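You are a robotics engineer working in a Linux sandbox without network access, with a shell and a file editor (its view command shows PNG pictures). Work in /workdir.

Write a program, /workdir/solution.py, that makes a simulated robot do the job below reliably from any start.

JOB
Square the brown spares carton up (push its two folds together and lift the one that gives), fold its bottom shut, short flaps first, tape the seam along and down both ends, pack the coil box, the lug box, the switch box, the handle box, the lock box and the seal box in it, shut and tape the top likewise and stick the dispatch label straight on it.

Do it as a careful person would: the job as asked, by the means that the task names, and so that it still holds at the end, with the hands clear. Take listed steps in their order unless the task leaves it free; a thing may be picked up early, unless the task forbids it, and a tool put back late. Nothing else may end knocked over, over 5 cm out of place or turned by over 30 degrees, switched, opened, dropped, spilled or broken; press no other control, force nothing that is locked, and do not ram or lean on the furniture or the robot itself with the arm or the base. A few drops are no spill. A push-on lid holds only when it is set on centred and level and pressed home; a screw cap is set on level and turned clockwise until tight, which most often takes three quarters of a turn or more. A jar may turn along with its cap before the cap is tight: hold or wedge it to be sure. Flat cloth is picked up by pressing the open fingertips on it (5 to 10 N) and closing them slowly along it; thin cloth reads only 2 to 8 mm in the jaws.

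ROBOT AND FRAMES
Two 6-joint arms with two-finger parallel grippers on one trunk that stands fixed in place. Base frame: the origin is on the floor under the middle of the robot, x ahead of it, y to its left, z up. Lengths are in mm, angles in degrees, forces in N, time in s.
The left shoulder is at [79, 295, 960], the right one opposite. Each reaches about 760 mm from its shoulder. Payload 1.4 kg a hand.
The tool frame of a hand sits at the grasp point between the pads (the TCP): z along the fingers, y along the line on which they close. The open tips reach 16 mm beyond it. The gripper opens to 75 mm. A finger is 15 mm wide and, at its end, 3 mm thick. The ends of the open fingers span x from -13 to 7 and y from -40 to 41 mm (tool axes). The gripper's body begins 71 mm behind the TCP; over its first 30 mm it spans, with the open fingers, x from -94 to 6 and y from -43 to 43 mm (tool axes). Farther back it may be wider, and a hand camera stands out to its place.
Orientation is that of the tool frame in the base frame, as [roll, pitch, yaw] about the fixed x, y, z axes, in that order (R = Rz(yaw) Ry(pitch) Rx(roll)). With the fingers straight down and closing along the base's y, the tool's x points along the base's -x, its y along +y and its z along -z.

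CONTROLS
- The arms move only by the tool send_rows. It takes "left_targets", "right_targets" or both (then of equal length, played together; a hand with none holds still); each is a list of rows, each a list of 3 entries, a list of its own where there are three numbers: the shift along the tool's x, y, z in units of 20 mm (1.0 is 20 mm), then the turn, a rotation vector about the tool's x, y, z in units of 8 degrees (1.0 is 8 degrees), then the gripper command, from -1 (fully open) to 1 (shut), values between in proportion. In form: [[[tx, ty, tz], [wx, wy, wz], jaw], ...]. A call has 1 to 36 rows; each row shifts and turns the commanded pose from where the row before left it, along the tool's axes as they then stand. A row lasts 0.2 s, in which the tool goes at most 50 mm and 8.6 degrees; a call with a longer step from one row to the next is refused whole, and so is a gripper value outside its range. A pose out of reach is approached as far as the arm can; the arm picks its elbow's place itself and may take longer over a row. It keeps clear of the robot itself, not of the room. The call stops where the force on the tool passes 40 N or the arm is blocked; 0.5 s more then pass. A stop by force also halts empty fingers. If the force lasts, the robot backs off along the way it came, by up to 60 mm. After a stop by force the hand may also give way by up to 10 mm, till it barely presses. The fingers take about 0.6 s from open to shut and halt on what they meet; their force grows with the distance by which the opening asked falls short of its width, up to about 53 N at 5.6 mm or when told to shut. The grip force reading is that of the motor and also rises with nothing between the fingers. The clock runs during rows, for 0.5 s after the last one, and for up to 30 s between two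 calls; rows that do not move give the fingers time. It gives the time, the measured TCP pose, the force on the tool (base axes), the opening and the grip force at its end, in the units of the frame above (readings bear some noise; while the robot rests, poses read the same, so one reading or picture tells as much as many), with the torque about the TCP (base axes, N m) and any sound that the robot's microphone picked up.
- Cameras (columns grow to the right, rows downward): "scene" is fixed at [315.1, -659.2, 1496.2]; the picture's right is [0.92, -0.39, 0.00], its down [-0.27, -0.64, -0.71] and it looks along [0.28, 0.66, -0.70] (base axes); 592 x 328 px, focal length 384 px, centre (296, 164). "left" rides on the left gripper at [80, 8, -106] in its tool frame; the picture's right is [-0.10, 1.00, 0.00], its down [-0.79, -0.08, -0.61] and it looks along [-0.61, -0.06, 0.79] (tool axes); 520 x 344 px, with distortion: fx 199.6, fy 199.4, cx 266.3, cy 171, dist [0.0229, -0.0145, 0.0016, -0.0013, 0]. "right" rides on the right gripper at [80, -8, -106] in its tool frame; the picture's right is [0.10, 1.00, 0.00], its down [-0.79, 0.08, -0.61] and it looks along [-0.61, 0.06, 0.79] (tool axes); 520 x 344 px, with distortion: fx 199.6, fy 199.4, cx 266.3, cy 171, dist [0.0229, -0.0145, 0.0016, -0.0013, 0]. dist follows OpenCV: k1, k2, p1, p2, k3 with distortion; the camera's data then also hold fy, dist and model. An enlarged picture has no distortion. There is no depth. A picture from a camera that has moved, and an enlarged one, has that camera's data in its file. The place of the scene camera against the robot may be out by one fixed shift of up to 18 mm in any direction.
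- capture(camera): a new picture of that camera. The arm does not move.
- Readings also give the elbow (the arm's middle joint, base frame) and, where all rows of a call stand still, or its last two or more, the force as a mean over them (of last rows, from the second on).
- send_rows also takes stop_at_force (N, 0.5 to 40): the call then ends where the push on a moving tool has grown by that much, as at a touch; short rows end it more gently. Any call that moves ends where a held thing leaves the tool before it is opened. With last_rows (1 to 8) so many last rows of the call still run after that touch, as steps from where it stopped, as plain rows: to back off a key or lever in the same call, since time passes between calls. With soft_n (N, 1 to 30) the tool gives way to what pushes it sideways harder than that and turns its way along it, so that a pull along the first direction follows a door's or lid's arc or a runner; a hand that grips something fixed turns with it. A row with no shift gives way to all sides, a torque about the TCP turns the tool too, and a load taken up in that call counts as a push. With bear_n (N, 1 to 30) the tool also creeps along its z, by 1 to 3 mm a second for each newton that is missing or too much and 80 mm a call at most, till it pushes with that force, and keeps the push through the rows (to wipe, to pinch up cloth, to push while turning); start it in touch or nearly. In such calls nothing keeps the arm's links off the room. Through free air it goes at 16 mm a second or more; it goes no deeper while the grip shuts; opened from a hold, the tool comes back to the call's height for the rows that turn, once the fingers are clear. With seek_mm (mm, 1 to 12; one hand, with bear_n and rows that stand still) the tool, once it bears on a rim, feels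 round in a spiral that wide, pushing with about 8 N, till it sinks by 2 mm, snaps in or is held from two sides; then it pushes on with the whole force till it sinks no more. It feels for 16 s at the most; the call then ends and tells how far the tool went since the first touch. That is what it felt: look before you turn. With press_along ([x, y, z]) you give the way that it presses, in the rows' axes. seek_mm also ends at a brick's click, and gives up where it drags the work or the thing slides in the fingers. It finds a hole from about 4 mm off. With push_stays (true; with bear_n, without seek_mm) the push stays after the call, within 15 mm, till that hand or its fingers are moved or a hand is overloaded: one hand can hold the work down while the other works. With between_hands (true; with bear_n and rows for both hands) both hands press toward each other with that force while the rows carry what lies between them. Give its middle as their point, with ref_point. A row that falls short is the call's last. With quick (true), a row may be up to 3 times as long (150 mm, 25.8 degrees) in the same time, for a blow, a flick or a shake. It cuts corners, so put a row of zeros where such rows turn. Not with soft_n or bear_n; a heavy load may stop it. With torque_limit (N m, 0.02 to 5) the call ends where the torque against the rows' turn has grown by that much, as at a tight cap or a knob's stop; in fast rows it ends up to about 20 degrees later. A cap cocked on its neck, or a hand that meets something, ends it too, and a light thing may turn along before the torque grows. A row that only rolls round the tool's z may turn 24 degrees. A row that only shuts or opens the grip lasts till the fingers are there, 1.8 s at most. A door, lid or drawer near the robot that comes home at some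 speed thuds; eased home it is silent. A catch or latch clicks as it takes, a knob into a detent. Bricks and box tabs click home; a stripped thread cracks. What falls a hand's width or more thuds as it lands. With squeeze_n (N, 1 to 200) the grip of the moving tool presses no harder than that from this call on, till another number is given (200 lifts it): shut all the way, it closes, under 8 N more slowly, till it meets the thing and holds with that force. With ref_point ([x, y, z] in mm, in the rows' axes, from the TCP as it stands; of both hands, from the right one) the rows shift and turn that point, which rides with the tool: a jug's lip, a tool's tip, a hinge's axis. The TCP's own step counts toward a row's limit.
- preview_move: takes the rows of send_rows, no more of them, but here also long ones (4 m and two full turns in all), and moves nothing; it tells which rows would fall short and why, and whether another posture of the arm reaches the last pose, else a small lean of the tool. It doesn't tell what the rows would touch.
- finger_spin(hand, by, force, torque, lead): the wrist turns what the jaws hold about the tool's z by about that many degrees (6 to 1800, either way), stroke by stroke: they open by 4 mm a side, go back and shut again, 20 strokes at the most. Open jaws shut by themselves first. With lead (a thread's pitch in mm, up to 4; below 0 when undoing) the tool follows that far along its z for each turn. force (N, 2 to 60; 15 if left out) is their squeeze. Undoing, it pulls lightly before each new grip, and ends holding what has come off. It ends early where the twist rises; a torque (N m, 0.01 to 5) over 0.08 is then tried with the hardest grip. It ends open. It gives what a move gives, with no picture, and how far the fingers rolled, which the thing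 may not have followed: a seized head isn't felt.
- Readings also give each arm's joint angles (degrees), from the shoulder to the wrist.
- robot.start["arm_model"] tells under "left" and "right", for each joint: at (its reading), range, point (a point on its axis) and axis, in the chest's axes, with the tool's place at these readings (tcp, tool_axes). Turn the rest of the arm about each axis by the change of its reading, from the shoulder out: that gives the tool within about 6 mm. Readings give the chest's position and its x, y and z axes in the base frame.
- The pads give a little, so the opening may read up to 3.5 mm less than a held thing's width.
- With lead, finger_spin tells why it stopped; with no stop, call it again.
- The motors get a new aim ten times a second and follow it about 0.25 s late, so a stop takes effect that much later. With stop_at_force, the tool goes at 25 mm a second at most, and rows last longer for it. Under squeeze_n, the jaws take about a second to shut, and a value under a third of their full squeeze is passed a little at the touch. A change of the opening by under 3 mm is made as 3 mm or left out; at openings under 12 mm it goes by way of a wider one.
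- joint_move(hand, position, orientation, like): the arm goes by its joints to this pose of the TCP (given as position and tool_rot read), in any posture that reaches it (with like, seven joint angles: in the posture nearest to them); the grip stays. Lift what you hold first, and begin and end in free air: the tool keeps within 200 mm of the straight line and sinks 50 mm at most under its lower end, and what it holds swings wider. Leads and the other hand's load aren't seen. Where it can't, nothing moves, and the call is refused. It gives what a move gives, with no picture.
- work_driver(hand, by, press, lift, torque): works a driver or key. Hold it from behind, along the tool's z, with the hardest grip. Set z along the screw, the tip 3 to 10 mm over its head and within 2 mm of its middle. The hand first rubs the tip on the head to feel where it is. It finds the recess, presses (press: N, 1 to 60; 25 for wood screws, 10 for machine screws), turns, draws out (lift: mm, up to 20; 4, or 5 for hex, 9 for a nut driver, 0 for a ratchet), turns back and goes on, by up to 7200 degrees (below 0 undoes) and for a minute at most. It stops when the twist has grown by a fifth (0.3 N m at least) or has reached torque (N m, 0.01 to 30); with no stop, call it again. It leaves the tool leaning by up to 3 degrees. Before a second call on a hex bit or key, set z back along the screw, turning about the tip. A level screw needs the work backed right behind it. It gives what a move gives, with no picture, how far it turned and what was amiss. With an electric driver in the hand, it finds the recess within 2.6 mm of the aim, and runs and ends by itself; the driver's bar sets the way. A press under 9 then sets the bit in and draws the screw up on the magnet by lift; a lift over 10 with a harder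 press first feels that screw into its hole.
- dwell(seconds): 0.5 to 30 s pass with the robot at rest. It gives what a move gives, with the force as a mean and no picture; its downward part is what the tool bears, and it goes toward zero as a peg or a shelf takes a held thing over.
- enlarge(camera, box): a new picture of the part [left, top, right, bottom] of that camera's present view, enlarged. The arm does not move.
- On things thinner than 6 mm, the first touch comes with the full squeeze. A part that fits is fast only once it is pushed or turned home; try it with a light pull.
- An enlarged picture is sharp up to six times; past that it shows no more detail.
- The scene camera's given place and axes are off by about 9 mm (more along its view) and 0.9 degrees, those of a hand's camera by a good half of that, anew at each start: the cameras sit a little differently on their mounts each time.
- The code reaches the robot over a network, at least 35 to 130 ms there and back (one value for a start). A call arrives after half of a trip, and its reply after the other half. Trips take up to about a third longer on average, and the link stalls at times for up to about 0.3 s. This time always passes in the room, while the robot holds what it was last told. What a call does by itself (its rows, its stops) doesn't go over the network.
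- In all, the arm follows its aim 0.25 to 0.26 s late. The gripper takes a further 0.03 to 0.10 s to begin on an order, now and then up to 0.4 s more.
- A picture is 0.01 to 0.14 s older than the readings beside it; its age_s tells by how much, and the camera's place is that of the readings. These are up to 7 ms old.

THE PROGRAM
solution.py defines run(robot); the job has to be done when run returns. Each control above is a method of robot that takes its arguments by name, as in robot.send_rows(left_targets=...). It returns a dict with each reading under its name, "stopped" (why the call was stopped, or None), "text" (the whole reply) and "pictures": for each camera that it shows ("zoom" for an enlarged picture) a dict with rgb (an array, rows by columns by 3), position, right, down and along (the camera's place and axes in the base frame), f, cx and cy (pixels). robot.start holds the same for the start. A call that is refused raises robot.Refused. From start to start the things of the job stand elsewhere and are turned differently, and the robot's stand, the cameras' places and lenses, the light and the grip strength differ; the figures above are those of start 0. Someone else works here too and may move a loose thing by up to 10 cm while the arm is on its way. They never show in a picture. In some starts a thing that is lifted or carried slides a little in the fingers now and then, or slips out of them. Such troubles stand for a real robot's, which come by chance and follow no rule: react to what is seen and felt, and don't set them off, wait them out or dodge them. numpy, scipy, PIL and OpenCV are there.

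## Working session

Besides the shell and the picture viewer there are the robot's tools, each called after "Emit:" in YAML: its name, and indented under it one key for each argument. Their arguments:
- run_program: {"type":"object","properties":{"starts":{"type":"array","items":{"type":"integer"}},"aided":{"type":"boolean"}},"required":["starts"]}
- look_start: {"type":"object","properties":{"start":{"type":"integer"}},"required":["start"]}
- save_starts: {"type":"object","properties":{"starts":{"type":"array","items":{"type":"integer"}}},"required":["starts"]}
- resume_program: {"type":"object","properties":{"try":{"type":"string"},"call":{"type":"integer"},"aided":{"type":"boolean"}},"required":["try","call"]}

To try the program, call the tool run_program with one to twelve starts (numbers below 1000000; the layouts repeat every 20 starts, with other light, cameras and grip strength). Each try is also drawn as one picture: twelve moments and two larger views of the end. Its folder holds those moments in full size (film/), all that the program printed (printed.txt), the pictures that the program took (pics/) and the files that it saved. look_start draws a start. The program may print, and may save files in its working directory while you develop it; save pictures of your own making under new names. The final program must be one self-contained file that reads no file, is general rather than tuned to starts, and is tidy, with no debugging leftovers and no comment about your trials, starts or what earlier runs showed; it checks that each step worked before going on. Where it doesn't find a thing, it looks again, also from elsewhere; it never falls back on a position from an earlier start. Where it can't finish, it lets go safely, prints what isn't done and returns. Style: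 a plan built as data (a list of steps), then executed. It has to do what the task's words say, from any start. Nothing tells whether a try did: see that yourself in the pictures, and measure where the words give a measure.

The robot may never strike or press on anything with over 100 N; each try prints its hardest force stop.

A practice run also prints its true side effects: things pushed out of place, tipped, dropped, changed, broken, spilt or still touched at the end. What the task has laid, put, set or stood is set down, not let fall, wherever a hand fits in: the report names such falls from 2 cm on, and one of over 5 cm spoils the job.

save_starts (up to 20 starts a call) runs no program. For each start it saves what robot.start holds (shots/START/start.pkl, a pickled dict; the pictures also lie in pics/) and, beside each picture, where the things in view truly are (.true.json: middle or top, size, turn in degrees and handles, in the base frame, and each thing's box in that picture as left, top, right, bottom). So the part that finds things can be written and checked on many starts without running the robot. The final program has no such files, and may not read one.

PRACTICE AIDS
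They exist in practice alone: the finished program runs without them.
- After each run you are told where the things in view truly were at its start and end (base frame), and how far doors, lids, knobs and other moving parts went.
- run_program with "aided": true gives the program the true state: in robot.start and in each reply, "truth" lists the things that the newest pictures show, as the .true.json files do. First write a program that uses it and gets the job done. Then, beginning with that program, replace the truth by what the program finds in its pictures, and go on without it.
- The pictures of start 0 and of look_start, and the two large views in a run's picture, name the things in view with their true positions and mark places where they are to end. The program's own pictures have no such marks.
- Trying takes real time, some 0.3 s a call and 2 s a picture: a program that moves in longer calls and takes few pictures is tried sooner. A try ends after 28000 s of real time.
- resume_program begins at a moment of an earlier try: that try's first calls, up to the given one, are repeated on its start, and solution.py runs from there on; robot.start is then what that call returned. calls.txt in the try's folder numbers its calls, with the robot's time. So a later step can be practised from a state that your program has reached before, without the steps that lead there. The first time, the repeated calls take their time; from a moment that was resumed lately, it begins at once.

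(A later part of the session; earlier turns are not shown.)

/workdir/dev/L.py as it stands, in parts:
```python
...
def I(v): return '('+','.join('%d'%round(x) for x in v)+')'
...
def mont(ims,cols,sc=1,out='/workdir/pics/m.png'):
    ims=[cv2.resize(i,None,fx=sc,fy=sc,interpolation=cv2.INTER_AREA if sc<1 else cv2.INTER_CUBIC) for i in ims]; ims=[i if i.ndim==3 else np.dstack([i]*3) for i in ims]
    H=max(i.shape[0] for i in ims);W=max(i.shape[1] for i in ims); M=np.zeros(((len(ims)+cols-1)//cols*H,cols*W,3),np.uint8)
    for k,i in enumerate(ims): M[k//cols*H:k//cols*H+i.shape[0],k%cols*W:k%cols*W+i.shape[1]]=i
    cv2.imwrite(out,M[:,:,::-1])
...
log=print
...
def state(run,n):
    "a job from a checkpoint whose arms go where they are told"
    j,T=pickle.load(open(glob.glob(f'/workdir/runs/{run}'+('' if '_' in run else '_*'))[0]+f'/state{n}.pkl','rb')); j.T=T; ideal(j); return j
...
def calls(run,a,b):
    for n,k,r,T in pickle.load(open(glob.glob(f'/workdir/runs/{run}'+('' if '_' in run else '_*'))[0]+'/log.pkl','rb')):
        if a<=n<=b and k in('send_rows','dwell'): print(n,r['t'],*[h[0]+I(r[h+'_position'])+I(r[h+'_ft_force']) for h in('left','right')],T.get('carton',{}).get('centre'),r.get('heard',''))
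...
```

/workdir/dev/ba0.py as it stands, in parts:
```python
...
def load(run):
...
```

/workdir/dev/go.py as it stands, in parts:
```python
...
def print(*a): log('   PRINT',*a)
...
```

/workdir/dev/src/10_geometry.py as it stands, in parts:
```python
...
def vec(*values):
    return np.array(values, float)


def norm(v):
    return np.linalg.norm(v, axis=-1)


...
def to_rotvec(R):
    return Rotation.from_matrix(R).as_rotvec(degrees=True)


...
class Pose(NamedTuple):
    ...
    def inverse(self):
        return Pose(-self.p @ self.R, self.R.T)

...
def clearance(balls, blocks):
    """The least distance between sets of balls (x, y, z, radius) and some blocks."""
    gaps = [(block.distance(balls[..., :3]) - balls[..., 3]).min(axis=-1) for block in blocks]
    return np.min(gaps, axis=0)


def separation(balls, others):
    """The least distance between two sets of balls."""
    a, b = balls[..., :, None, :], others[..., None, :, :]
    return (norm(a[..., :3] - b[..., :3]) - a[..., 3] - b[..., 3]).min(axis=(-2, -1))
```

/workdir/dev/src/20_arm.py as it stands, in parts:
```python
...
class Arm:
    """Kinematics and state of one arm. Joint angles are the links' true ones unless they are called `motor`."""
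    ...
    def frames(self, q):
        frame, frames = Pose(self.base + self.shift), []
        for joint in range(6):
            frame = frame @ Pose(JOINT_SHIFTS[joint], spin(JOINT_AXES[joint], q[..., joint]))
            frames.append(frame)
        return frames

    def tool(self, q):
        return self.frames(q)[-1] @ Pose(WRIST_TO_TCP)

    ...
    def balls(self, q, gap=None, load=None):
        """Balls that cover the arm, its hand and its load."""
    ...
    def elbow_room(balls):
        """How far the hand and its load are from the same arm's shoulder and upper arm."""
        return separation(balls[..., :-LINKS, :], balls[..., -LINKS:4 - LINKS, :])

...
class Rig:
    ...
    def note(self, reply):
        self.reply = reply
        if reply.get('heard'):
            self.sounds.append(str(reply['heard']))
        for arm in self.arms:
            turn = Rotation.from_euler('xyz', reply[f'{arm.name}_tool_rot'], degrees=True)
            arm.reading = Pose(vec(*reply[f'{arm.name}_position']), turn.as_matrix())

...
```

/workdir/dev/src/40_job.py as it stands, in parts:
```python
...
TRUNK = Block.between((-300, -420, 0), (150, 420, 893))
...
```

View /workdir/pics/m.png

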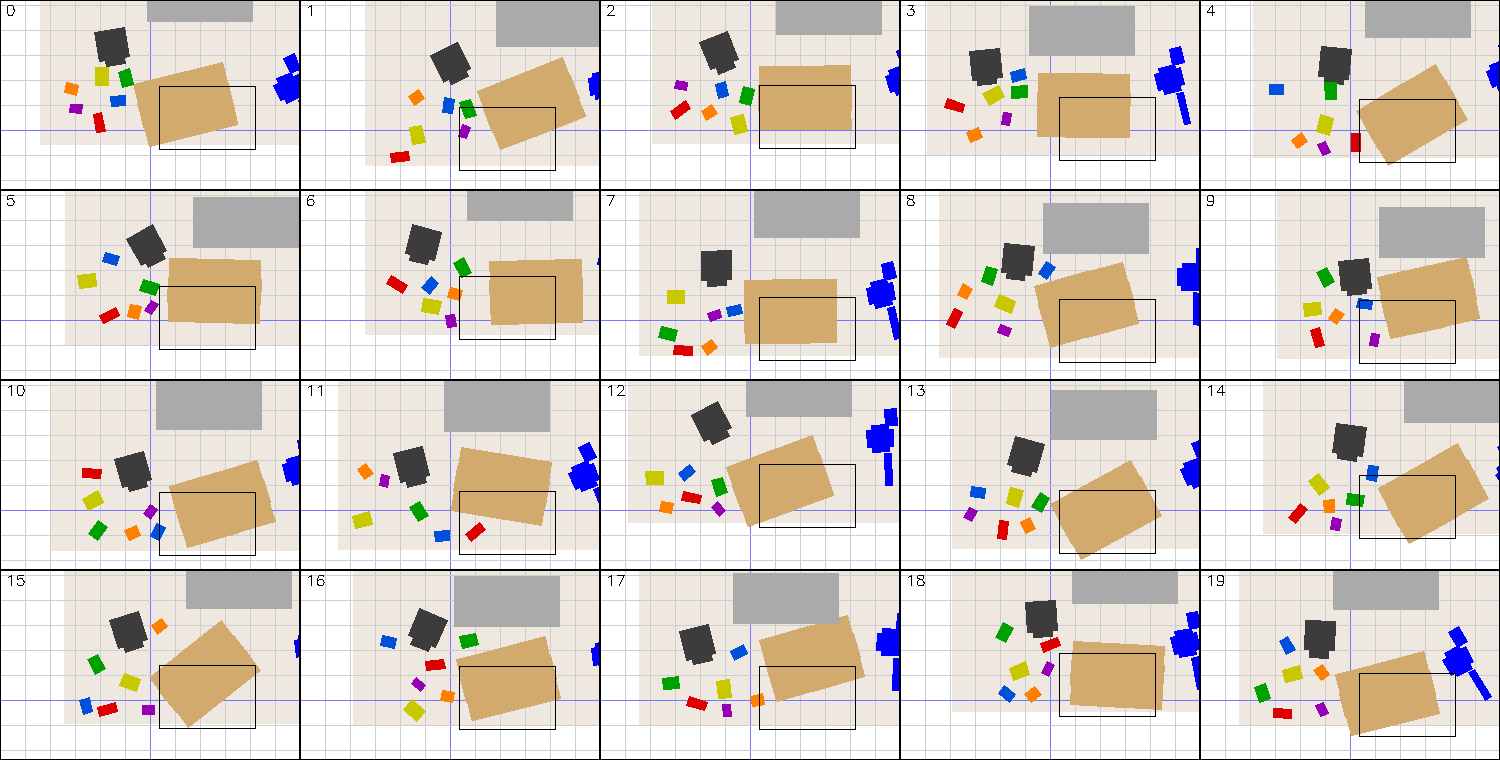

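```bash
cd /workdir/dev; grep -n "body" ../runs/065_*/log.txt | cut -c1-330; cat ../runs/065_start2/log.txt | cut -c1-200 | tail -22; cat src/35_finding.py
```

```text
../runs/065_start9/log.txt:26:  !! 181 258.6 {'left hand out of reach, approached as far as the arm can': "row 29 (row 29: the arm would meet the robot's body; short by 10.0 mm and 2.0 degrees)"}
../runs/065_start9/log.txt:29:  !! 182 259.6 {'left hand out of reach, approached as far as the arm can': "row 2 (row 2: the arm would meet the robot's body; short by 8.0 mm and 0.0 degrees)"}
== 0 find everything  #0
   edge 348.0 392.0 -900.0 gauge (-6,-4,-2) [-0.3 -0.2 -0.2  0.8  0.6 -0.6] [ 0.  -0.3  0.1 -0.9 -1.7 -1.3]
   seen (528,-220,-90) corner 2 lying (0,0,0,0) | true lw=2 c(533,-142,742) -89 0
CHECKPOINT 38  t 63.0
== 1 make room  #38
   EXC act Trouble('there is no free place for the lug box') #79 ['make_room', 'move_box']
   PRINT Trouble: there is no free place for the lug box
   seen (528,-220,-90) corner 2 lying (0,0,0,0) | true  c(533,-142,742) -89 0
   NOT OK
== 1 make room AGAIN 1 #83
   EXC act Trouble('there is no free place for the lug box') #107 ['make_room', 'move_box']
   PRINT Trouble: there is no free place for the lug box
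   seen (528,-220,-90) corner 2 lying (0,0,0,0) | true  c(533,-142,742) -89 0
   NOT OK
== 1 make room AGAIN 2 #110
   EXC act Trouble('there is no free place for the lug box') #130 ['make_room', 'move_box']
   PRINT Trouble: there is no free place for the lug box
   seen (528,-220,-90) corner 2 lying (0,0,0,0) | true  c(533,-142,742) -89 0
   NOT OK
FAILED
# ----------------------------------------------------------------------------------------------- finding things

CELL = 4.0
MAP_X, MAP_Y = np.meshgrid(np.arange(150, 1000, CELL), np.arange(-1100, 750, CELL), indexing='ij')


def colour_map(views, colours, height=0.0, screen=None):
    """For each cell of a level map, the share of the views that see it, past any screen, in one of the named colours."""
    points = np.stack([MAP_X, MAP_Y, np.full_like(MAP_X, TABLE + height)], axis=-1)
    coloured, seen = 0, 0.5
    for view in views:
        clear = ~screen.hides(points, view.pose.p) if screen else 1
        coloured = coloured + clear * view.sample(view.mask(colours), points)
        seen = seen + clear * view.sample(view.free, points)
    return coloured / seen


def smoothed(chart, size):
    return cv2.GaussianBlur(np.float32(chart), (0, 0), size / CELL)


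def peak(chart):
    """The place and the value of a map's highest cell."""
    cell = chart.argmax()
    return MAP_X.flat[cell], MAP_Y.flat[cell], chart.flat[cell]


def silhouette(view, solids):
    """Convex solids drawn in a view: the mask, and the part of the picture that it covers."""
    outlines = [view.project(solid) for solid in solids if (view.pose.local(solid)[:, 2] > 5).all()]
    every = np.concatenate(outlines or [np.zeros((1, 2))])
    low = np.clip(every.min(axis=0).astype(int), 0, np.array(view.shape[::-1]) - 1)
    high = np.clip(every.max(axis=0).astype(int) + 2, low + 1, view.shape[::-1])
    mask = np.zeros((high - low)[::-1], np.uint8)
    for outline in outlines:
        cv2.fillConvexPoly(mask, cv2.convexHull(np.int32((outline - low) * 16)), 1, cv2.LINE_8, 4)
    return mask, (slice(low[1], high[1]), slice(low[0], high[0]))


def hulls(mask):
    """A mask with each of its patches made convex."""
    patches = cv2.morphologyEx(cv2.medianBlur(np.uint8(mask), 3), cv2.MORPH_CLOSE, np.ones((7, 7)))
    for contour in cv2.findContours(patches, cv2.RETR_EXTERNAL, cv2.CHAIN_APPROX_SIMPLE)[0]:
        cv2.fillConvexPoly(patches, cv2.convexHull(contour), 1)
    return patches


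class Evidence:
    """Pictures in which each pixel speaks for a thing (its own colours and any print within them) or against it."""

    def __init__(self, views, own, against, printed=None):
        self.images = []
        for view in views:
            mask = view.mask(own)
            if printed:
                mask = np.maximum(mask, hulls(mask) * view.mask(printed))
            self.images.append((view, mask - view.mask(against) * (1 - mask)))

    def covered(self, thing):
        solids = thing.solids()
        for view, image in self.images:
            mask, part = silhouette(view, solids)
            yield image[part][mask > 0]

    def score(self, thing):
        return sum(values.sum() for values in self.covered(thing))

    def support(self, thing):
        """The share of the telling pixels in a thing's silhouette that speak for it."""
        values = np.concatenate(list(self.covered(thing)))
        return (values > 0).sum() / ((values != 0).sum() + 20)

    def fit(self, guesses, rounds=5, **steps):
        """Take the best guess and change the named fields, in ever finer steps, until its silhouette fits."""
        thing = max(guesses, key=self.score)
        best = self.score(thing)
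        for scale in 0.5 ** np.arange(rounds):
            for _ in range(8):
                before = best
                for (name, step), sign in itertools.product(steps.items(), (1, -1)):
                    trial = replace(thing, **{name: getattr(thing, name) + sign * scale * step})
                    score = self.score(trial)
                    if score > best:
                        thing, best = trial, score
                if best == before:
                    break
        return thing


def find_table(views):
    """The x of the table's near edge and the y of its left and right ends."""
    top = colour_map(views, 'table carton') > 0.45
    rows = np.flatnonzero(top.sum(axis=1) * CELL > 500)
    if not len(rows):
        raise Trouble('the table is not in view')
    columns = np.flatnonzero(top[rows[0]:rows[0] + 70].sum(axis=0) * CELL > 60)
    return MAP_X[rows[0], 0] - CELL / 2, MAP_Y[0, columns[-1]], MAP_Y[0, columns[0]]


def find_flat_carton(views):
    x, y, _ = peak(smoothed(colour_map(views, 'carton', 10), 70))
    evidence = Evidence(views, 'carton', 'table pale')
    carton = evidence.fit([Carton(x, y, yaw) for yaw in range(-170, 0, 10)], x=12, y=12, yaw=4)
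    if evidence.support(carton) < 0.8:
        raise Trouble('the flat carton is not in view')
    return carton


def find_card(views, edge):
    pale = colour_map(views, 'pale', 10) * (MAP_X > edge + 300)
    foot = pale * np.roll(colour_map(views, 'table carton', 10), 6, axis=0)
    x, y, _ = peak(cv2.blur(np.float32(foot), (int(420 / CELL), 3)))
    return Evidence(views, 'pale', 'table').fit([Card(x - 15, y)], rounds=3, x=8, y=8)


def find_gun(views):
    ring, core = colour_map(views, 'tape', 53), colour_map(views, 'blue', 53)
    x, y, _ = peak(smoothed(core, 16) * smoothed(ring, 36) * smoothed(ring + core, 30) ** 2)
    evidence = Evidence(views, 'tape blue', 'table')
    gun = evidence.fit([Gun(x, y, yaw) for yaw in range(-180, 180, 6)], x=6, y=6, yaw=3)
    if evidence.support(gun) < 0.8:
        raise Trouble('the tape gun is not in view')
    return gun


def find_feeder(views, edge):
    """The label feeder and the label that it holds out."""
    top = FEEDER_SIZE[2]
    region = (MAP_X > edge + 200) & (MAP_X < edge + 520)
    chart = smoothed(colour_map(views, 'pale', top), 25) * smoothed(colour_map(views, 'green', top), 35)
    x, y, _ = peak(chart * smoothed(colour_map(views, 'dark', top / 2), 35) * region)
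    guesses = [Cuboid(x, y, yaw, tuple(LABEL_SIZE), top - 0.5) for yaw in range(-150, -20, 10)]
    evidence = Evidence(views, 'pale green', 'dark table')
    label = evidence.fit(guesses, x=8, y=8, yaw=4)
    if evidence.support(label) < 0.7:
        raise Trouble('the label is not in view')
    guess = Cuboid(*label.foot(26 * Y)[:2], label.yaw, tuple(FEEDER_SIZE))
    return Evidence(views, 'dark', 'table').fit([guess], rounds=3, x=3, y=3), label


def find_box(views, name, region, raised=0.0, screen=None):
    """A box that lies in a region of the map, on whichever side; None if none is seen."""
    colour, size = BOXES[name]
    x, y, strength = peak(smoothed(colour_map(views, colour, raised + size[2] / 2, screen) * region, 14))
    if strength < 0.08:
        return None
    evidence = Evidence(views, colour, 'shade' if raised else 'table', printed='pale dark')
    fits = []
    for order in ((0, 1, 2), (2, 1, 0), (2, 0, 1)):
        guesses = [Cuboid(x, y, yaw, tuple(size[axis] for axis in order), raised) for yaw in range(-90, 90, 45)]
        fits += [evidence.fit([guess], rounds=2, x=6, y=6, yaw=14) for guess in guesses]
    box = evidence.fit(fits, rounds=3, x=2, y=2, yaw=4)
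    return box if evidence.support(box) > 0.6 else None
```

```bash
cd /workdir/dev; cat > t_.py <<'E'
from L import *
j=state('065_start9',38)
for n,k,r,T in pickle.load(open('/workdir/runs/065_start9/log.pkl','rb')):
    if n in(180,181,182):
        j.rig.note(r); a=j.left; print(n,k,r['left_position'],r['left_tool_rot'],a.motor,r['left_elbow']); B=a.balls(a.motor); print(clearance(B,[TRUNK]),a.elbow_room(B)); print(B[-13:].round().tolist())
E
python3 t_.py; grep -n "slide" -A12 ../runs/065_start3/log.txt | cut -c1-160 | head -30
```

```text
180 send_rows [507.9, -170.2, 818.3] [-178.8, 40.8, 135.6] [-46.3  73.7  31.2  34.3   0.   -1.4] [248.8, 103.1, 1034.9]
33.46516173948157 226.10380389537386
[[58.0, 299.0, 981.0, 55.0], [131.0, 222.0, 987.0, 38.0], [184.0, 166.0, 1009.0, 38.0], [247.0, 101.0, 1035.0, 55.0], [270.0, 77.0, 1083.0, 46.0], [317.0, 27.0, 1070.0, 35.0], [351.0, -8.0, 1057.0, 34.0], [384.0, -43.0, 1045.0, 35.0], [421.0, -81.0, 1030.0, 45.0], [454.0, -116.0, 974.0, 36.0], [481.0, -145.0, 1008.0, 29.0], [497.0, -161.0, 1028.0, 29.0], [456.0, -118.0, 1029.0, 32.0]]
181 send_rows [348.9, -79.3, 764.5] [-177.2, 40.0, 166.0] [-58.1  41.6 106.3  -0.7  24.3 -35.8] [163.0, 133.9, 1157.9]
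33.46516173948157 274.26989800146663
[[58.0, 299.0, 981.0, 55.0], [100.0, 231.0, 1029.0, 38.0], [128.0, 186.0, 1089.0, 38.0], [161.0, 133.0, 1159.0, 55.0], [191.0, 85.0, 1171.0, 46.0], [213.0, 49.0, 1115.0, 35.0], [227.0, 27.0, 1072.0, 34.0], [241.0, 4.0, 1030.0, 35.0], [256.0, -21.0, 984.0, 45.0], [278.0, -55.0, 921.0, 36.0], [301.0, -92.0, 950.0, 29.0], [314.0, -113.0, 966.0, 29.0], [283.0, -63.0, 976.0, 32.0]]
182 send_rows [348.5, -78.4, 763.7] [-177.5, 39.9, 165.8] [-58.1  41.6 106.3  -0.6  24.4 -35.8] [163.0, 133.9, 1157.9]
33.46516173948157 274.2139401764154
[[58.0, 299.0, 981.0, 55.0], [100.0, 231.0, 1029.0, 38.0], [128.0, 186.0, 1089.0, 38.0], [161.0, 133.0, 1159.0, 55.0], [191.0, 84.0, 1171.0, 46.0], [213.0, 49.0, 1114.0, 35.0], [227.0, 27.0, 1072.0, 34.0], [241.0, 4.0, 1030.0, 35.0], [256.0, -21.0, 983.0, 45.0], [277.0, -55.0, 921.0, 36.0], [300.0, -92.0, 949.0, 29.0], [314.0, -113.0, 965.0, 29.0], [283.0, -63.0, 975.0, 32.0]]
8:== 2 slide the flat carton into reach  #44
9-   seen (439,-196,-88) corner 2 lying (0,0,0,0) | true  c(441,-122,742) -88 0
10-   NOT OK
11:== 2 slide the flat carton into reach AGAIN 1 #56
12-   seen (421,-216,-88) corner 2 lying (0,0,0,0) | true lw=2 c(423,-143,742) -89 0
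13-   NOT OK
14:== 2 slide the flat carton into reach AGAIN 2 #69
15-   seen (417,-221,-88) corner 2 lying (0,0,0,0) | true lw=2 c(419,-147,742) -89 0
16-   NOT OK
17-FAILED
```

```bash
cd /workdir/dev; ls ../runs/065_start9 ../runs/065_start9/film; cat > t_.py <<'E'
from L import *
j=state('065_start9',38)
for n,k,r,T in pickle.load(open('/workdir/runs/065_start9/log.pkl','rb')):
    if n in(181,182):
        j.rig.note(r); a=j.right; print(n,k,r['right_position'],r['right_tool_rot'],a.motor,r['right_elbow'], separation(a.balls(a.motor,0),j.left.balls(j.left.motor,0)), r['text'][:400])
fs=sorted(glob.glob('/workdir/runs/065_start9/film/*'))
mont([cv2.imread(f)[:,:,::-1] for f in fs[-2:]],2,0.8)
E
python3 t_.py; grep -l "robot's body" ../runs/*/log.txt
```

```text
../runs/065_start9:
calls.txt
film
film.png
log.pkl
log.txt
pics
printed.txt
solution.py
state159.pkl
state38.pkl
views.pkl

../runs/065_start9/film:
00_0s.png
01_19s.png
02_37s.png
03_63s.png
04_81s.png
05_98s.png
06_122s.png
07_145s.png
08_171s.png
09_195s.png
10_227s.png
11_266s.png
../runs/065_start9/log.txtTraceback (most recent call last):
  File "/workdir/dev/t_.py", line 5, in <module>
    j.rig.note(r); a=j.right; print(n,k,r['right_position'],r['right_tool_rot'],a.motor,r['right_elbow'], separation(a.balls(a.motor,0),j.left.balls(j.left.motor,0)), r['text'][:400])
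                                                                                                                                                                       ~^^^^^^^^
KeyError: 'text'
```

View /workdir/pics/m.png

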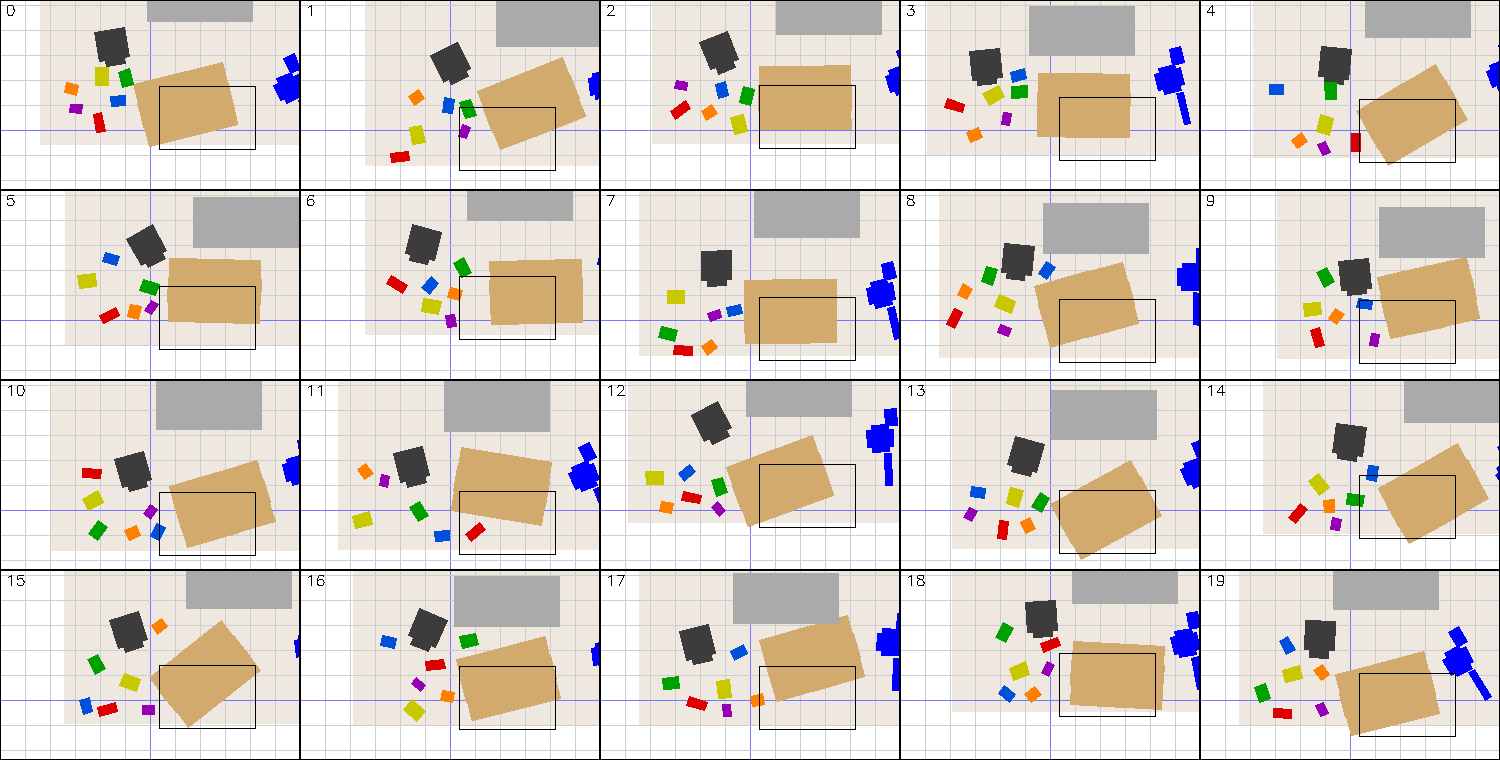

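```bash
cd /workdir/dev; sed -i "s/, r\['text'\]\[:400\]//" t_.py; python3 t_.py
```

```text
181 send_rows [361.5, -353.6, 769.7] [-178.3, 16.3, -168.7] [ -9.5  21.6 131.9  10.6   4.1 -20. ] [175.0, -319.0, 1205.1] 166.90578306299656
182 send_rows [349.2, -344.9, 770.2] [178.7, 14.4, -168.9] [ -9.4  21.1 132.3  13.6   6.2 -20. ] [173.1, -319.0, 1206.0] 166.66628471983725
```

View /workdir/pics/m.png

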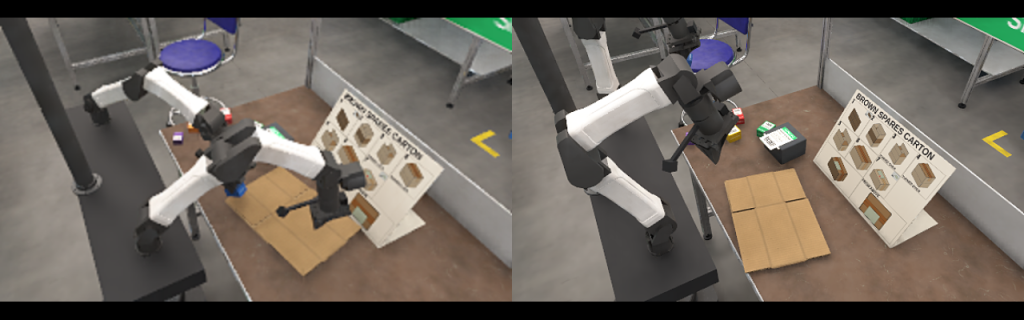

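```bash
cd /workdir/dev; cat > body.py <<'E'
def experiment(job):
    a=job.left; r=job.rig.robot
    for q in [(41,106,0,24,-36),(20,130,10,0,0),(60,80,20,0,0),(80,40,30,0,0),(0,140,0,0,0),(30,150,-40,0,0),(20,100,60,0,0),(-20,100,70,0,0),(45,120,-20,0,0),(45,120,-20,45,0),(45,120,-20,-45,0),(10,150,20,0,0)]:
        Q=[vec(y,*q) for y in np.arange(-30,-100,-2.)]; last=a.command; rows=[]
        for k in Q:
            p=a.tool(k); s=last.inverse()@p; last=p; rows.append([(s.p/20).tolist(),(to_rotvec(s.R)/8).tolist(),-1])
        try: t=r.preview_move(left_targets=rows)['text']
        except Exception as e: t=repr(e)
        log(q,t[:700].replace('\n',' '))
E
python3 b.py body
```

```text
smoke ok preview_move
```

Emit:
run_program:
  starts: [9]
  aided: true

```text
start 9: the program ran to its end; ended at 1 s after 12 calls; force stops 0; side effects: none; picture: runs/068_start9/film.png
truly, at the start (base frame, mm): brown spares carton middle [477.0, -241.0, 742.0], turned -77.0 degrees; coil box middle [449.0, 150.0, 759.0], turned 6.0 degrees; brown spares carton inside top [434.0, -250.0, 818.0], turned -77.0 degrees; lug box middle [576.0, 98.0, 757.0], turned 117.0 degrees; switch box middle [470.0, -58.0, 755.0], turned 173.0 degrees; handle box middle [336.0, 131.0, 754.0], turned -73.0 degrees; lock box middle [420.0, 55.0, 753.0], turned -129.0 degrees; seal box middle [327.0, -99.0, 752.0], turned 79.0 degrees; dispatch label middle [563.0, -22.0, 815.0], turned -85.0 degrees; brown spares carton left bottom flap middle [387.0, -225.0, 748.0], turned to 0.0 degrees (shut 90.0, open 0.0); brown spares carton front bottom flap middle [391.0, -260.0, 742.0], turned to 0.0 degrees (shut 90.0, open 0.0); brown spares carton left wall middle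 [470.0, -206.0, 748.0], turned to 2.0 degrees (shut 90.0, open 0.0); brown spares carton back bottom flap middle [424.0, -406.0, 751.0], turned to 0.0 degrees (shut 90.0, open 0.0); brown spares carton back wall middle [510.0, -387.0, 751.0], turned to 178.0 degrees (shut 90.0, open 0.0); brown spares carton left top flap middle [553.0, -188.0, 748.0], turned to 0.0 degrees (shut 90.0, open 0.0); brown spares carton front top flap middle [564.0, -221.0, 742.0], turned to 0.0 degrees (shut 90.0, open 0.0)
truly, at the end (base frame, mm): brown spares carton middle [477.0, -241.0, 742.0], turned -77.0 degrees; coil box middle [449.0, 150.0, 759.0], turned 6.0 degrees; brown spares carton inside top [434.0, -250.0, 818.0], turned -77.0 degrees; lug box middle [576.0, 98.0, 757.0], turned 117.0 degrees; switch box middle [470.0, -58.0, 755.0], turned 173.0 degrees; handle box middle [336.0, 131.0, 754.0], turned -73.0 degrees; lock box middle [420.0, 55.0, 753.0], turned -129.0 degrees; seal box middle [327.0, -99.0, 752.0], turned 79.0 degrees; dispatch label middle [563.0, -22.0, 815.0], turned -85.0 degrees; brown spares carton left bottom flap middle [387.0, -225.0, 748.0], turned to 0.0 degrees (shut 90.0, open 0.0); brown spares carton front bottom flap middle [391.0, -260.0, 742.0], turned to 0.0 degrees (shut 90.0, open 0.0); brown spares carton left wall middle [470.0, -206.0, 748.0], turned to 2.0 degrees (shut 90.0, open 0.0); brown spares carton back bottom flap middle [424.0, -406.0, 751.0], turned to 0.0 degrees (shut 90.0, open 0.0); brown spares carton back wall middle [510.0, -387.0, 751.0], turned to 178.0 degrees (shut 90.0, open 0.0); brown spares carton left top flap middle [553.0, -188.0, 748.0], turned to 0.0 degrees (shut 90.0, open 0.0); brown spares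 carton front top flap middle [564.0, -221.0, 742.0], turned to 0.0 degrees (shut 90.0, open 0.0)
truly, parts that move: brown spares carton left bottom flap turns from 90 (shut) to 0 (open) degrees: 0 at the start, 0 to 0 on the way, 0 at the end; brown spares carton front bottom flap turns from 90 (shut) to 0 (open) degrees: 0 at the start, 0 to 0 on the way, 0 at the end; brown spares carton left wall turns from 90 (shut) to 0 (open) degrees: 2 at the start, 2 to 2 on the way, 2 at the end; brown spares carton back bottom flap turns from 90 (shut) to 0 (open) degrees: 0 at the start, 0 to 0 on the way, 0 at the end; brown spares carton back wall turns from 90 (shut) to 0 (open) degrees: 178 at the start, 178 to 178 on the way, 178 at the end; brown spares carton left top flap turns from 90 (shut) to 0 (open) degrees: 0 at the start, 0 to 0 on the way, 0 at the end; brown spares carton front top flap turns from 90 (shut) to 0 (open) degrees: 0 at the start, 0 to 0 on the way, 0 at the end
```

```bash
cd /workdir/dev; cut -c1-260 ../runs/068_start9/log.txt
```

```text
(41, 106, 0, 24, -36) left hand would fall short: row 19, 20, 21, 22, 23, 24, 25, 26, 27, 28, 29, 30, 31, 32, 33, 34, 35 (row 19: the arm would meet the robot's body; short by 16.0 mm and 2.0 degrees; no clear posture reaches the last pose from here)
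(20, 130, 10, 0, 0) left hand would fall short: row 16, 17, 18, 19, 20, 21, 22, 23, 24, 25, 26, 27, 28, 29, 30, 31, 32, 33, 34, 35 (row 16: the arm would meet the robot's body; short by 11.0 mm and 2.0 degrees; no clear posture reaches the last pose from here)
(60, 80, 20, 0, 0) left hand would fall short: row 23, 24, 25, 26, 27, 28, 29, 30, 31, 32, 33, 34, 35 (row 23: the arm would meet the robot's body; short by 13.0 mm and 1.0 degrees; no clear posture reaches the last pose from here)
(80, 40, 30, 0, 0) left hand would fall short: row 15, 16, 17, 18, 19, 20, 21, 22, 23, 24, 25, 26, 27, 28, 29, 30, 31, 32, 33, 34, 35 (row 15: the arm would meet the other arm; short by 7.0 mm and 1.0 degrees; no clear posture reaches the last pose from here)
(0, 140, 0, 0, 0) left hand would fall short: row 19, 20, 21, 22, 23, 24, 25, 26, 27, 28, 29, 30, 31, 32, 33, 34, 35 (row 19: the arm would meet the robot's body; short by 5.0 mm and 1.0 degrees; no clear posture reaches the last pose from here)
(30, 150, -40, 0, 0) left hand would fall short: row 16, 17, 18, 19, 20, 21, 22, 23, 24, 25, 26, 27, 28, 29, 30, 31, 32, 33, 34, 35 (row 16: the arm would meet the robot's body; short by 6.0 mm and 1.0 degrees; no clear posture reaches the last pose from here)
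(20, 100, 60, 0, 0) left hand would fall short: row 33, 34, 35 (row 33: the arm would meet the robot's body; short by 9.0 mm and 2.0 degrees; no clear posture reaches the last pose from here)
(-20, 100, 70, 0, 0) left hand would fall short: row 33, 34, 35 (row 33: the arm would meet the robot's body; short by 5.0 mm and 1.0 degrees; no clear posture reaches the last pose from here; it does with the tool turned by [-15.0, 2.0, 0.0] degrees about the
(45, 120, -20, 0, 0) left hand would fall short: row 21, 22, 23, 24, 25, 26, 27, 28, 29, 30, 31, 32, 33, 34, 35 (row 21: the arm would meet the robot's body; short by 13.0 mm and 2.0 degrees; no clear posture reaches the last pose from here)
(45, 120, -20, 45, 0) left hand would fall short: row 21, 22, 23, 24, 25, 26, 27, 28, 29, 30, 31, 32, 33, 34, 35 (row 21: the arm would meet the robot's body; short by 13.0 mm and 2.0 degrees; no clear posture reaches the last pose from here)
(45, 120, -20, -45, 0) left hand would fall short: row 14, 15, 16, 17, 18, 19, 20, 21, 22, 23, 24, 25, 26, 27, 28, 29, 30, 31, 32, 33, 34, 35 (row 14: the arm would meet the robot's body; short by 13.0 mm and 2.0 degrees; no clear posture reaches the last pose
(10, 150, 20, 0, 0) left hand would fall short: row 2, 3, 4, 5, 6, 7, 8, 9, 10, 11, 12, 13, 14, 15, 16, 17, 18, 19, 20, 21, 22, 23, 24, 25, 26, 27, 28, 29, 30, 31, 32, 33, 34, 35 (row 2: the arm would meet the robot's body; short by 8.0 mm and 2.0 degrees; no 
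```

```bash
cd /workdir/dev; cat > t_.py <<'E'
from L import *
a=Arm('left')
for q,row in [((41,106,0,24,-36),19),((20,130,10,0,0),16),((60,80,20,0,0),23),((0,140,0,0,0),19),((30,150,-40,0,0),16),((20,100,60,0,0),33),((-20,100,70,0,0),33),((45,120,-20,0,0),21),((45,120,-20,45,0),21),((45,120,-20,-45,0),14),((10,150,20,0,0),2)]:
    Q=vec(-30-2*(row-1.7),*q); F=a.frames(Q); T=a.tool(Q); P=[F[1].p,F[2].p,F[3].p,F[4].p,T(vec(-44,0,-86)),T.p]
    seg=[min(norm((u+(v-u)*t)[:2]) for t in np.linspace(0,1,30)) for u,v in zip(P,P[1:])]
    print(I(Q),*[I(p) for p in P[1:]],'cam',I(T(vec(80,8,-106))),I(seg))
E
python3 t_.py
```

```text
(-65,41,106,0,24,-36) (143,125,1159) (222,-41,986) (239,-77,924) (286,-99,863) (304,-111,769) cam (188,-53,798) (190,183,225,251,302)
(-59,20,130,10,0,0) (117,206,1208) (208,57,1026) (222,35,956) (236,12,881) (230,22,785) cam (178,121,857) (237,208,216,224,231)
(-73,60,80,20,0,0) (134,63,1092) (195,-131,943) (203,-156,873) (211,-182,798) (207,-170,702) cam (182,-62,774) (148,147,235,256,268)
(-65,0,140,0,0,0) (69,282,1224) (156,98,1075) (176,55,1018) (198,9,957) (208,-11,863) cam (159,109,892) (290,184,183,185,199)
(-59,30,150,-40,0,0) (139,170,1189) (170,119,944) (195,78,887) (222,34,825) (233,16,731) cam (173,131,761) (220,208,208,210,225)
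(-93,20,100,60,0,0) (55,190,1208) (44,-52,1138) (44,-52,1064) (44,-52,983) (46,-8,897) cam (58,71,1003) (198,46,68,68,47)
(-93,-20,100,70,0,0) (63,370,1208) (53,140,1310) (51,103,1246) (49,63,1176) (49,58,1080) cam (63,179,1131) (286,149,115,80,76)
(-69,45,120,-20,0,0) (135,108,1147) (180,-5,926) (195,-45,865) (212,-88,799) (217,-100,703) cam (178,20,744) (173,165,180,200,229)
(-69,45,120,-20,45,0) (135,108,1147) (180,-5,926) (195,-45,865) (260,-55,818) (316,-31,743) cam (211,48,764) (173,165,180,200,266)
(-55,45,120,-20,-45,0) (180,132,1147) (250,33,926) (275,-2,865) (247,-61,818) (197,-96,743) cam (202,37,754) (223,223,252,255,219)
(-31,10,150,20,0,0) (117,266,1220) (237,195,1010) (237,195,936) (237,195,856) (199,218,770) cam (135,265,876) (291,289,307,307,295)
```

```bash
cd /workdir/dev; cat > t_.py <<'E'
from L import *
calls('065_start3',48,78)
E
python3 t_.py; cat src/70_taping.py
```

```text
48 75.9 l(485,26,817)(0,-1,0) r(222,-303,1098)(1,0,0) [504.0, -62.0, 742.0] 
49 79.8 l(485,26,817)(-1,1,0) r(480,-251,818)(-3,1,0) [504.0, -62.0, 742.0] 
50 80.6 l(485,23,817)(0,0,0) r(483,-250,817)(-1,0,1) [504.0, -62.0, 742.0] 
51 87.9 l(386,-71,812)(0,1,-1) r(390,-344,813)(0,0,0) [441.0, -122.0, 742.0] 
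52 91.2 l(296,209,1082)(0,0,0) r(390,-344,812)(0,0,-1) [441.0, -122.0, 742.0] 
53 94.7 l(296,209,1082)(0,-1,0) r(218,-304,1095)(0,0,-1) [441.0, -122.0, 742.0] 
60 99.4 l(418,-36,819)(-1,0,0) r(218,-304,1096)(1,0,-1) [441.0, -122.0, 742.0] 
61 103.1 l(418,-36,818)(0,0,1) r(426,-312,817)(-1,-1,0) [441.0, -122.0, 742.0] 
62 104.0 l(416,-37,817)(-1,1,0) r(427,-312,815)(0,0,-1) [441.0, -122.0, 742.0] 
63 104.9 l(416,-37,817)(-1,1,0) r(428,-314,816)(2,0,0) [441.0, -122.0, 742.0] 
64 110.8 l(386,-71,811)(-2,2,-1) r(390,-346,813)(1,0,-2) [423.0, -143.0, 742.0] 
65 114.1 l(296,209,1081)(0,0,0) r(390,-347,813)(0,0,0) [423.0, -143.0, 742.0] 
66 117.5 l(296,209,1081)(0,0,0) r(216,-301,1096)(0,-1,0) [423.0, -143.0, 742.0] 
73 122.2 l(398,-58,818)(0,0,0) r(216,-301,1096)(0,0,-1) [423.0, -143.0, 742.0] 
74 125.8 l(398,-58,818)(-1,1,0) r(409,-334,818)(0,1,0) [423.0, -143.0, 742.0] 
75 126.6 l(399,-58,816)(-1,1,0) r(407,-334,813)(-1,0,0) [423.0, -143.0, 742.0] 
76 127.5 l(399,-58,816)(0,1,0) r(409,-334,815)(0,0,0) [423.0, -143.0, 742.0] 
77 132.8 l(388,-70,811)(-1,1,0) r(389,-344,812)(0,-1,-1) [419.0, -147.0, 742.0] 
78 136.1 l(291,208,1082)(0,0,1) r(389,-344,812)(-1,0,-1) [419.0, -147.0, 742.0] 
# ------------------------------------------------------------------------------------------------- the tape gun

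GUN_WEIGHT, GUN_CENTRE, HANDLE = 4.0, vec(-18, -15, 0), vec(-85, -27, -3)
GUN_BALLS = ([(x, -27, 0, 17) for x in (-180, -150, -120)] + [(30 * cos(a), 30 * sin(a), 0, 33) for a in range(0, 360, 60)]
             + [(x, y, z, r) for x, y, r in ((72, -45, 22), (104, -60, 14)) for z in (-15, 15)])
TAPING_GRIP = Pose(HANDLE, fingers(0, 15, 180))
TURNING_GRIPS = [Pose(HANDLE, fingers(0, lean)) for lean in (0, 10, 20, 30)]


@dataclass(frozen=True)
class HeldGun:
    """The gun in a tool, by how far it has shifted and turned in the jaws."""
    tool: Pose
    x: float = 0.0
    z: float = 0.0
    roll: float = 0.0
    pitch: float = 0.0

    @property
    def in_tool(self):
        slip = Pose(HANDLE + (self.x, 0, self.z), spin(Y, self.pitch) @ spin(X, self.roll)) @ Pose(-HANDLE)
        return TAPING_GRIP.inverse() @ slip

    def solids(self):
        return Gun.outline(self.tool @ self.in_tool)


def gun_load(in_tool):
    return Load(tuple(placed(in_tool, GUN_BALLS)), GUN_WEIGHT, in_tool(GUN_CENTRE))


def locate_gun(job):
    views = []
    for q in SURVEY[:2]:
        job.swing(job.right, q)
        views.append(job.cameras.take(job.right))
    job.things['gun'] = find_gun(views + [job.cameras.take()])
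    return job.things['gun']


def handle_way(job, grip, *places):
    """The way to the gun's handle in one place and on to further ones."""
    aims = [Aim(place.middle @ grip) for place in places]
    return Way(job.right, [aims[0].shifted(70 * Z), *aims, aims[-1].shifted(70 * Z)], 62, note=grip)


def grasp_gun(job, way):
    """Take hold of the handle after a last look at it."""
    planned = job.things['gun']
    job.begin(way)
    evidence = Evidence([job.cameras.take(job.right)], 'tape blue', 'table')
    gun = evidence.fit([planned], x=4, y=4, yaw=2)
    if evidence.support(gun) < 0.8 or not gun.is_near(planned, 15, 8):
        raise Trouble('the tape gun has been moved')
    grasp = Aim(gun.middle @ way.note)
    job.rig.move({job.right: [grasp.shifted(35 * Z), grasp]}, 15)
    job.rig.settle(job.right)
    if not 18 < job.rig.grip(job.right, 0) < 32:
        raise Trouble('the jaws missed the handle')


def shift_gun(job, goal):
    """Lead the gun over the table to another place."""
    ways = [handle_way(job, grip, job.things['gun'], goal) for grip in TURNING_GRIPS]
    way = needed(job.choose(ways, ['gun']), 'turn the tape gun')
    grasp_gun(job, way)
    job.right.load = gun_load(way.note.inverse())
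    job.rig.move({job.right: [aim.shifted(10 * Z) for aim in (job.right.aim, way.aims[-2])]}, 12)
    release_gun(job, way, goal)


def release_gun(job, way, place):
    job.rig.settle(job.right)
    job.rig.move({job.right: [way.aims[-2]]}, 6)
    weight, job.right.load = job.right.load, Load()
    lever = job.right.aim.pose.R @ weight.centre
    job.right.aim = Aim(job.right.aim.pose, weight.weight * Z, np.cross(lever, weight.weight * Z) / 1000)
    job.rig.move({job.right: [way.aims[-2]]}, 6)
    job.rig.grip(job.right, way.gap)
    job.follow([way], -1, speed=20)
    job.things['gun'] = place


def handy_place(job):
    """A place near its own where the gun can be taken and left with the grip for taping."""
    home = job.gun_place
    places = [(home.moved_to(home.x + x, home.y + y, home.yaw + turn), norm(vec(x, y)) / 200 + turn / 150)
              for x, y, turn in itertools.product((0, -25, -50), (0, 25, 50, 75), range(0, 61, 10))]
    ways = [handle_way(job, TAPING_GRIP, place)._replace(cost=cost, note=place) for place, cost in places
            if place.x > job.edge + 80]
    return needed(job.choose(ways, ['gun'], []), 'take the tape gun').note


def fetch_gun(job):
    if job.rate(handle_way(job, TAPING_GRIP, locate_gun(job)), ['gun']) < 0.2:
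        shift_gun(job, handy_place(job))
    grasp_gun(job, handle_way(job, TAPING_GRIP, job.things['gun']))
    del job.things['gun']
    job.held_gun = HeldGun(job.right.pose)
    job.right.load = gun_load(job.held_gun.in_tool)
    job.rig.move({job.right: [job.right.aim.shifted(90 * Z)]}, 12)
    job.rest(job.right)


def see_held_gun(job):
    """See how the gun sits in the jaws."""
    if not has_gun(job):
        raise Trouble('the tape gun has slipped out of the jaws')
    guess = replace(job.held_gun, tool=job.right.pose)
    evidence = Evidence(job.look_at_load(job.right, guess), 'tape blue', 'table carton pale dark')
    job.held_gun = evidence.fit([guess], x=3, z=3, roll=2, pitch=2)
    job.right.load = gun_load(job.held_gun.in_tool)


def has_gun(job):
    return job.right.load.weight > 0 and job.rig.opening(job.right) > 15


def lay_gun_down(job):
    place = handy_place(job)
    see_held_gun(job)
    way = handle_way(job, job.held_gun.in_tool.inverse(), place)
    job.begin(way)
    job.rig.move({job.right: [way.aims[1].shifted(12 * Z)]}, 12)
    release_gun(job, way, place)


def gun_down(job):
    return not job.right.load.weight and locate_gun(job).is_near(handy_place(job), 40, 20)


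def return_gun(job):
    if not job.things['gun'].is_near(job.gun_place, 15, 8):
        shift_gun(job, job.gun_place)


def gun_returned(job):
    return locate_gun(job).is_near(job.gun_place, 20, 12)


# ------------------------------------------------------------------------------------------------------ taping

ROLLING_FORCE = 7
ROLLING = LONG_HINGE + BOARD / 2 + ROLLER_RADIUS    # the height of the roller's axis on the seam
BESIDE = LENGTH / 2 + BOARD + ROLLER_RADIUS         # and how far out it is on an end wall


class Stretch(NamedTuple):
    """A part of the tape's course: where the roller's axis goes in the carton's frame and how the gun leans there."""
    start: np.ndarray
    end: np.ndarray
    normal: np.ndarray
    leans: tuple


STRETCHES = {'right half': Stretch(vec(106, 0, ROLLING), vec(0, 0, ROLLING), Z, (-10, -25, 5)),
             'left half': Stretch(vec(10, 0, ROLLING), vec(-106, 0, ROLLING), Z, (10, 0, 20)),
             'right end': Stretch(vec(BESIDE, 0, -2), vec(BESIDE, 0, 43), X, (-22, -32, -15)),
             'left end': Stretch(vec(-BESIDE, 0, 43), vec(-BESIDE, 0, -2), -X, (58, 50, 42, 36))}


def rolling_ways(job, stretch):
    middle, gun = job.carton.middle, job.held_gun.in_tool
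    normal = middle.R @ stretch.normal
    for rank, lean in enumerate(stretch.leans):
        R = middle.R @ spin(Y, -lean) @ np.column_stack([-Z, X, -Y]) @ gun.R.T
        first, last = (Aim.at(middle(point), R, -ROLLING_FORCE * normal, gun(ROLLER)) for point in stretch[:2])
        aims = [first.relaxed().shifted(25 * normal), first.relaxed(), first, last, last.relaxed(),
                last.relaxed().shifted(25 * normal)]
        yield Way(job.right, aims, cost=rank / 10, note=lean)


def shutting_ways(job):
    """Ways to press both long flaps down with the open left hand."""
    for lean in (38, 46, 54):
        R = fingers(job.carton.yaw, lean)
        aims = [Aim.against(job.carton.lid((-64, 0, height)), R, -Z, force)
                for height, force in ((75, 0), (40, 0), (20, 10), (0, 20), (0, 24), (0, 18))]
        if job.carton.front == 90:
            aims[2:5] = aims[5].relaxed(), aims[5], aims[5]
        yield Way(job.left, aims, OPEN, lean / 100)


def steadying_ways(job):
    """Ways to hold the carton down by its back flap."""
    for along, toe, lean in itertools.product((0, 30, 60), (0, 25, 50, 75), (35, 50, 62)):
        press = Aim.against(job.carton.lid((along, 52, 0)), fingers(job.carton.yaw - toe, lean), -Z, 18)
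        yield Way(job.left, [press.relaxed().shifted(40 * Z), press.relaxed()] + [press] * 4, cost=lean / 200 + along / 300, note=(along, toe, lean))


def tape(job, name):
    """Roll a stretch of tape on while the left hand holds the carton down."""
    stretch, rig = STRETCHES[name], job.rig
    holds = steadying_ways(job) if name.startswith('left') else shutting_ways(job)
    hold, way = needed(job.choose_pair([*holds, *rolling_ways(job, stretch)], ['carton']), f'tape the {name}')
    job.begin(*((hold,) if job.carton.front < 90 else (way, hold)))
    job.follow([hold], 1, speed=10)
    job.update_carton(front=90, back=90, left=90, right=90)
    job.begin(way)
    see_held_gun(job)
    _, touch, first, last, *leaving = next(rolling_ways(job, stretch._replace(leans=[way.note]))).aims
    pressed = hold.aims[-1]
    braced = Aim.at(pressed.pose(TIP), pressed.pose.R, pressed.force - 0.6 * first.force * (1, 1, 0))
    rig.move({job.left: [pressed, braced], job.right: [touch, first]}, 8)
    normal, count = unit(first.force), int(norm(stretch.end - stretch.start) / 18) + 2
    stroke = [first.towards(last, share) for share in (*np.linspace(0, 1, count), 1)]
    rig.track({job.right: stroke}, 8, job.held_gun.in_tool(ROLLER), np.eye(3) - np.outer(normal, normal))
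    rig.move({job.left: [pressed], job.right: leaving}, 10)
    rig.move({job.left: [pressed.relaxed(), hold.aims[0]]}, 12)


def taped_share(job, stretch):
    """The share of a stretch that some camera sees in a stronger colour than the card beside it."""
    middle = job.carton.middle
    along = np.linspace(stretch.start, stretch.end, 13)[1:-1, None] - ROLLER_RADIUS * stretch.normal
    points = middle(along + vec(-11, 11, -42, 42)[:, None] * Y)
    seen = []
    for view in job.look(job.carton, 0):
        if unit(view.pose.p - points[0, 0]) @ middle.R @ stretch.normal > 0.08:
            red, green, blue = np.moveaxis(view.sample(cv2.blur(view.rgb, (3, 3)), points) + 1, -1, 0)
            tint = np.log(red ** 2 / green / blue)
            seen.append((tint[:, :2].min(axis=1) - tint[:, 2:].mean(axis=1)) * view.sample(view.free, points).min(axis=1))
    log('   tint',*[I(100*s) for s in seen])
    return np.mean(np.max(seen, axis=0) > 0.12) if seen else 0


def taped(job, name):
    if name == 'right half':
        carton = see_carton(job, [replace(job.carton, front=55, back=55)], corner=2)
        if carton.front < 90:
            return False
    else:
        see_carton(job)
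    return taped_share(job, STRETCHES[name]) > 0.8
```

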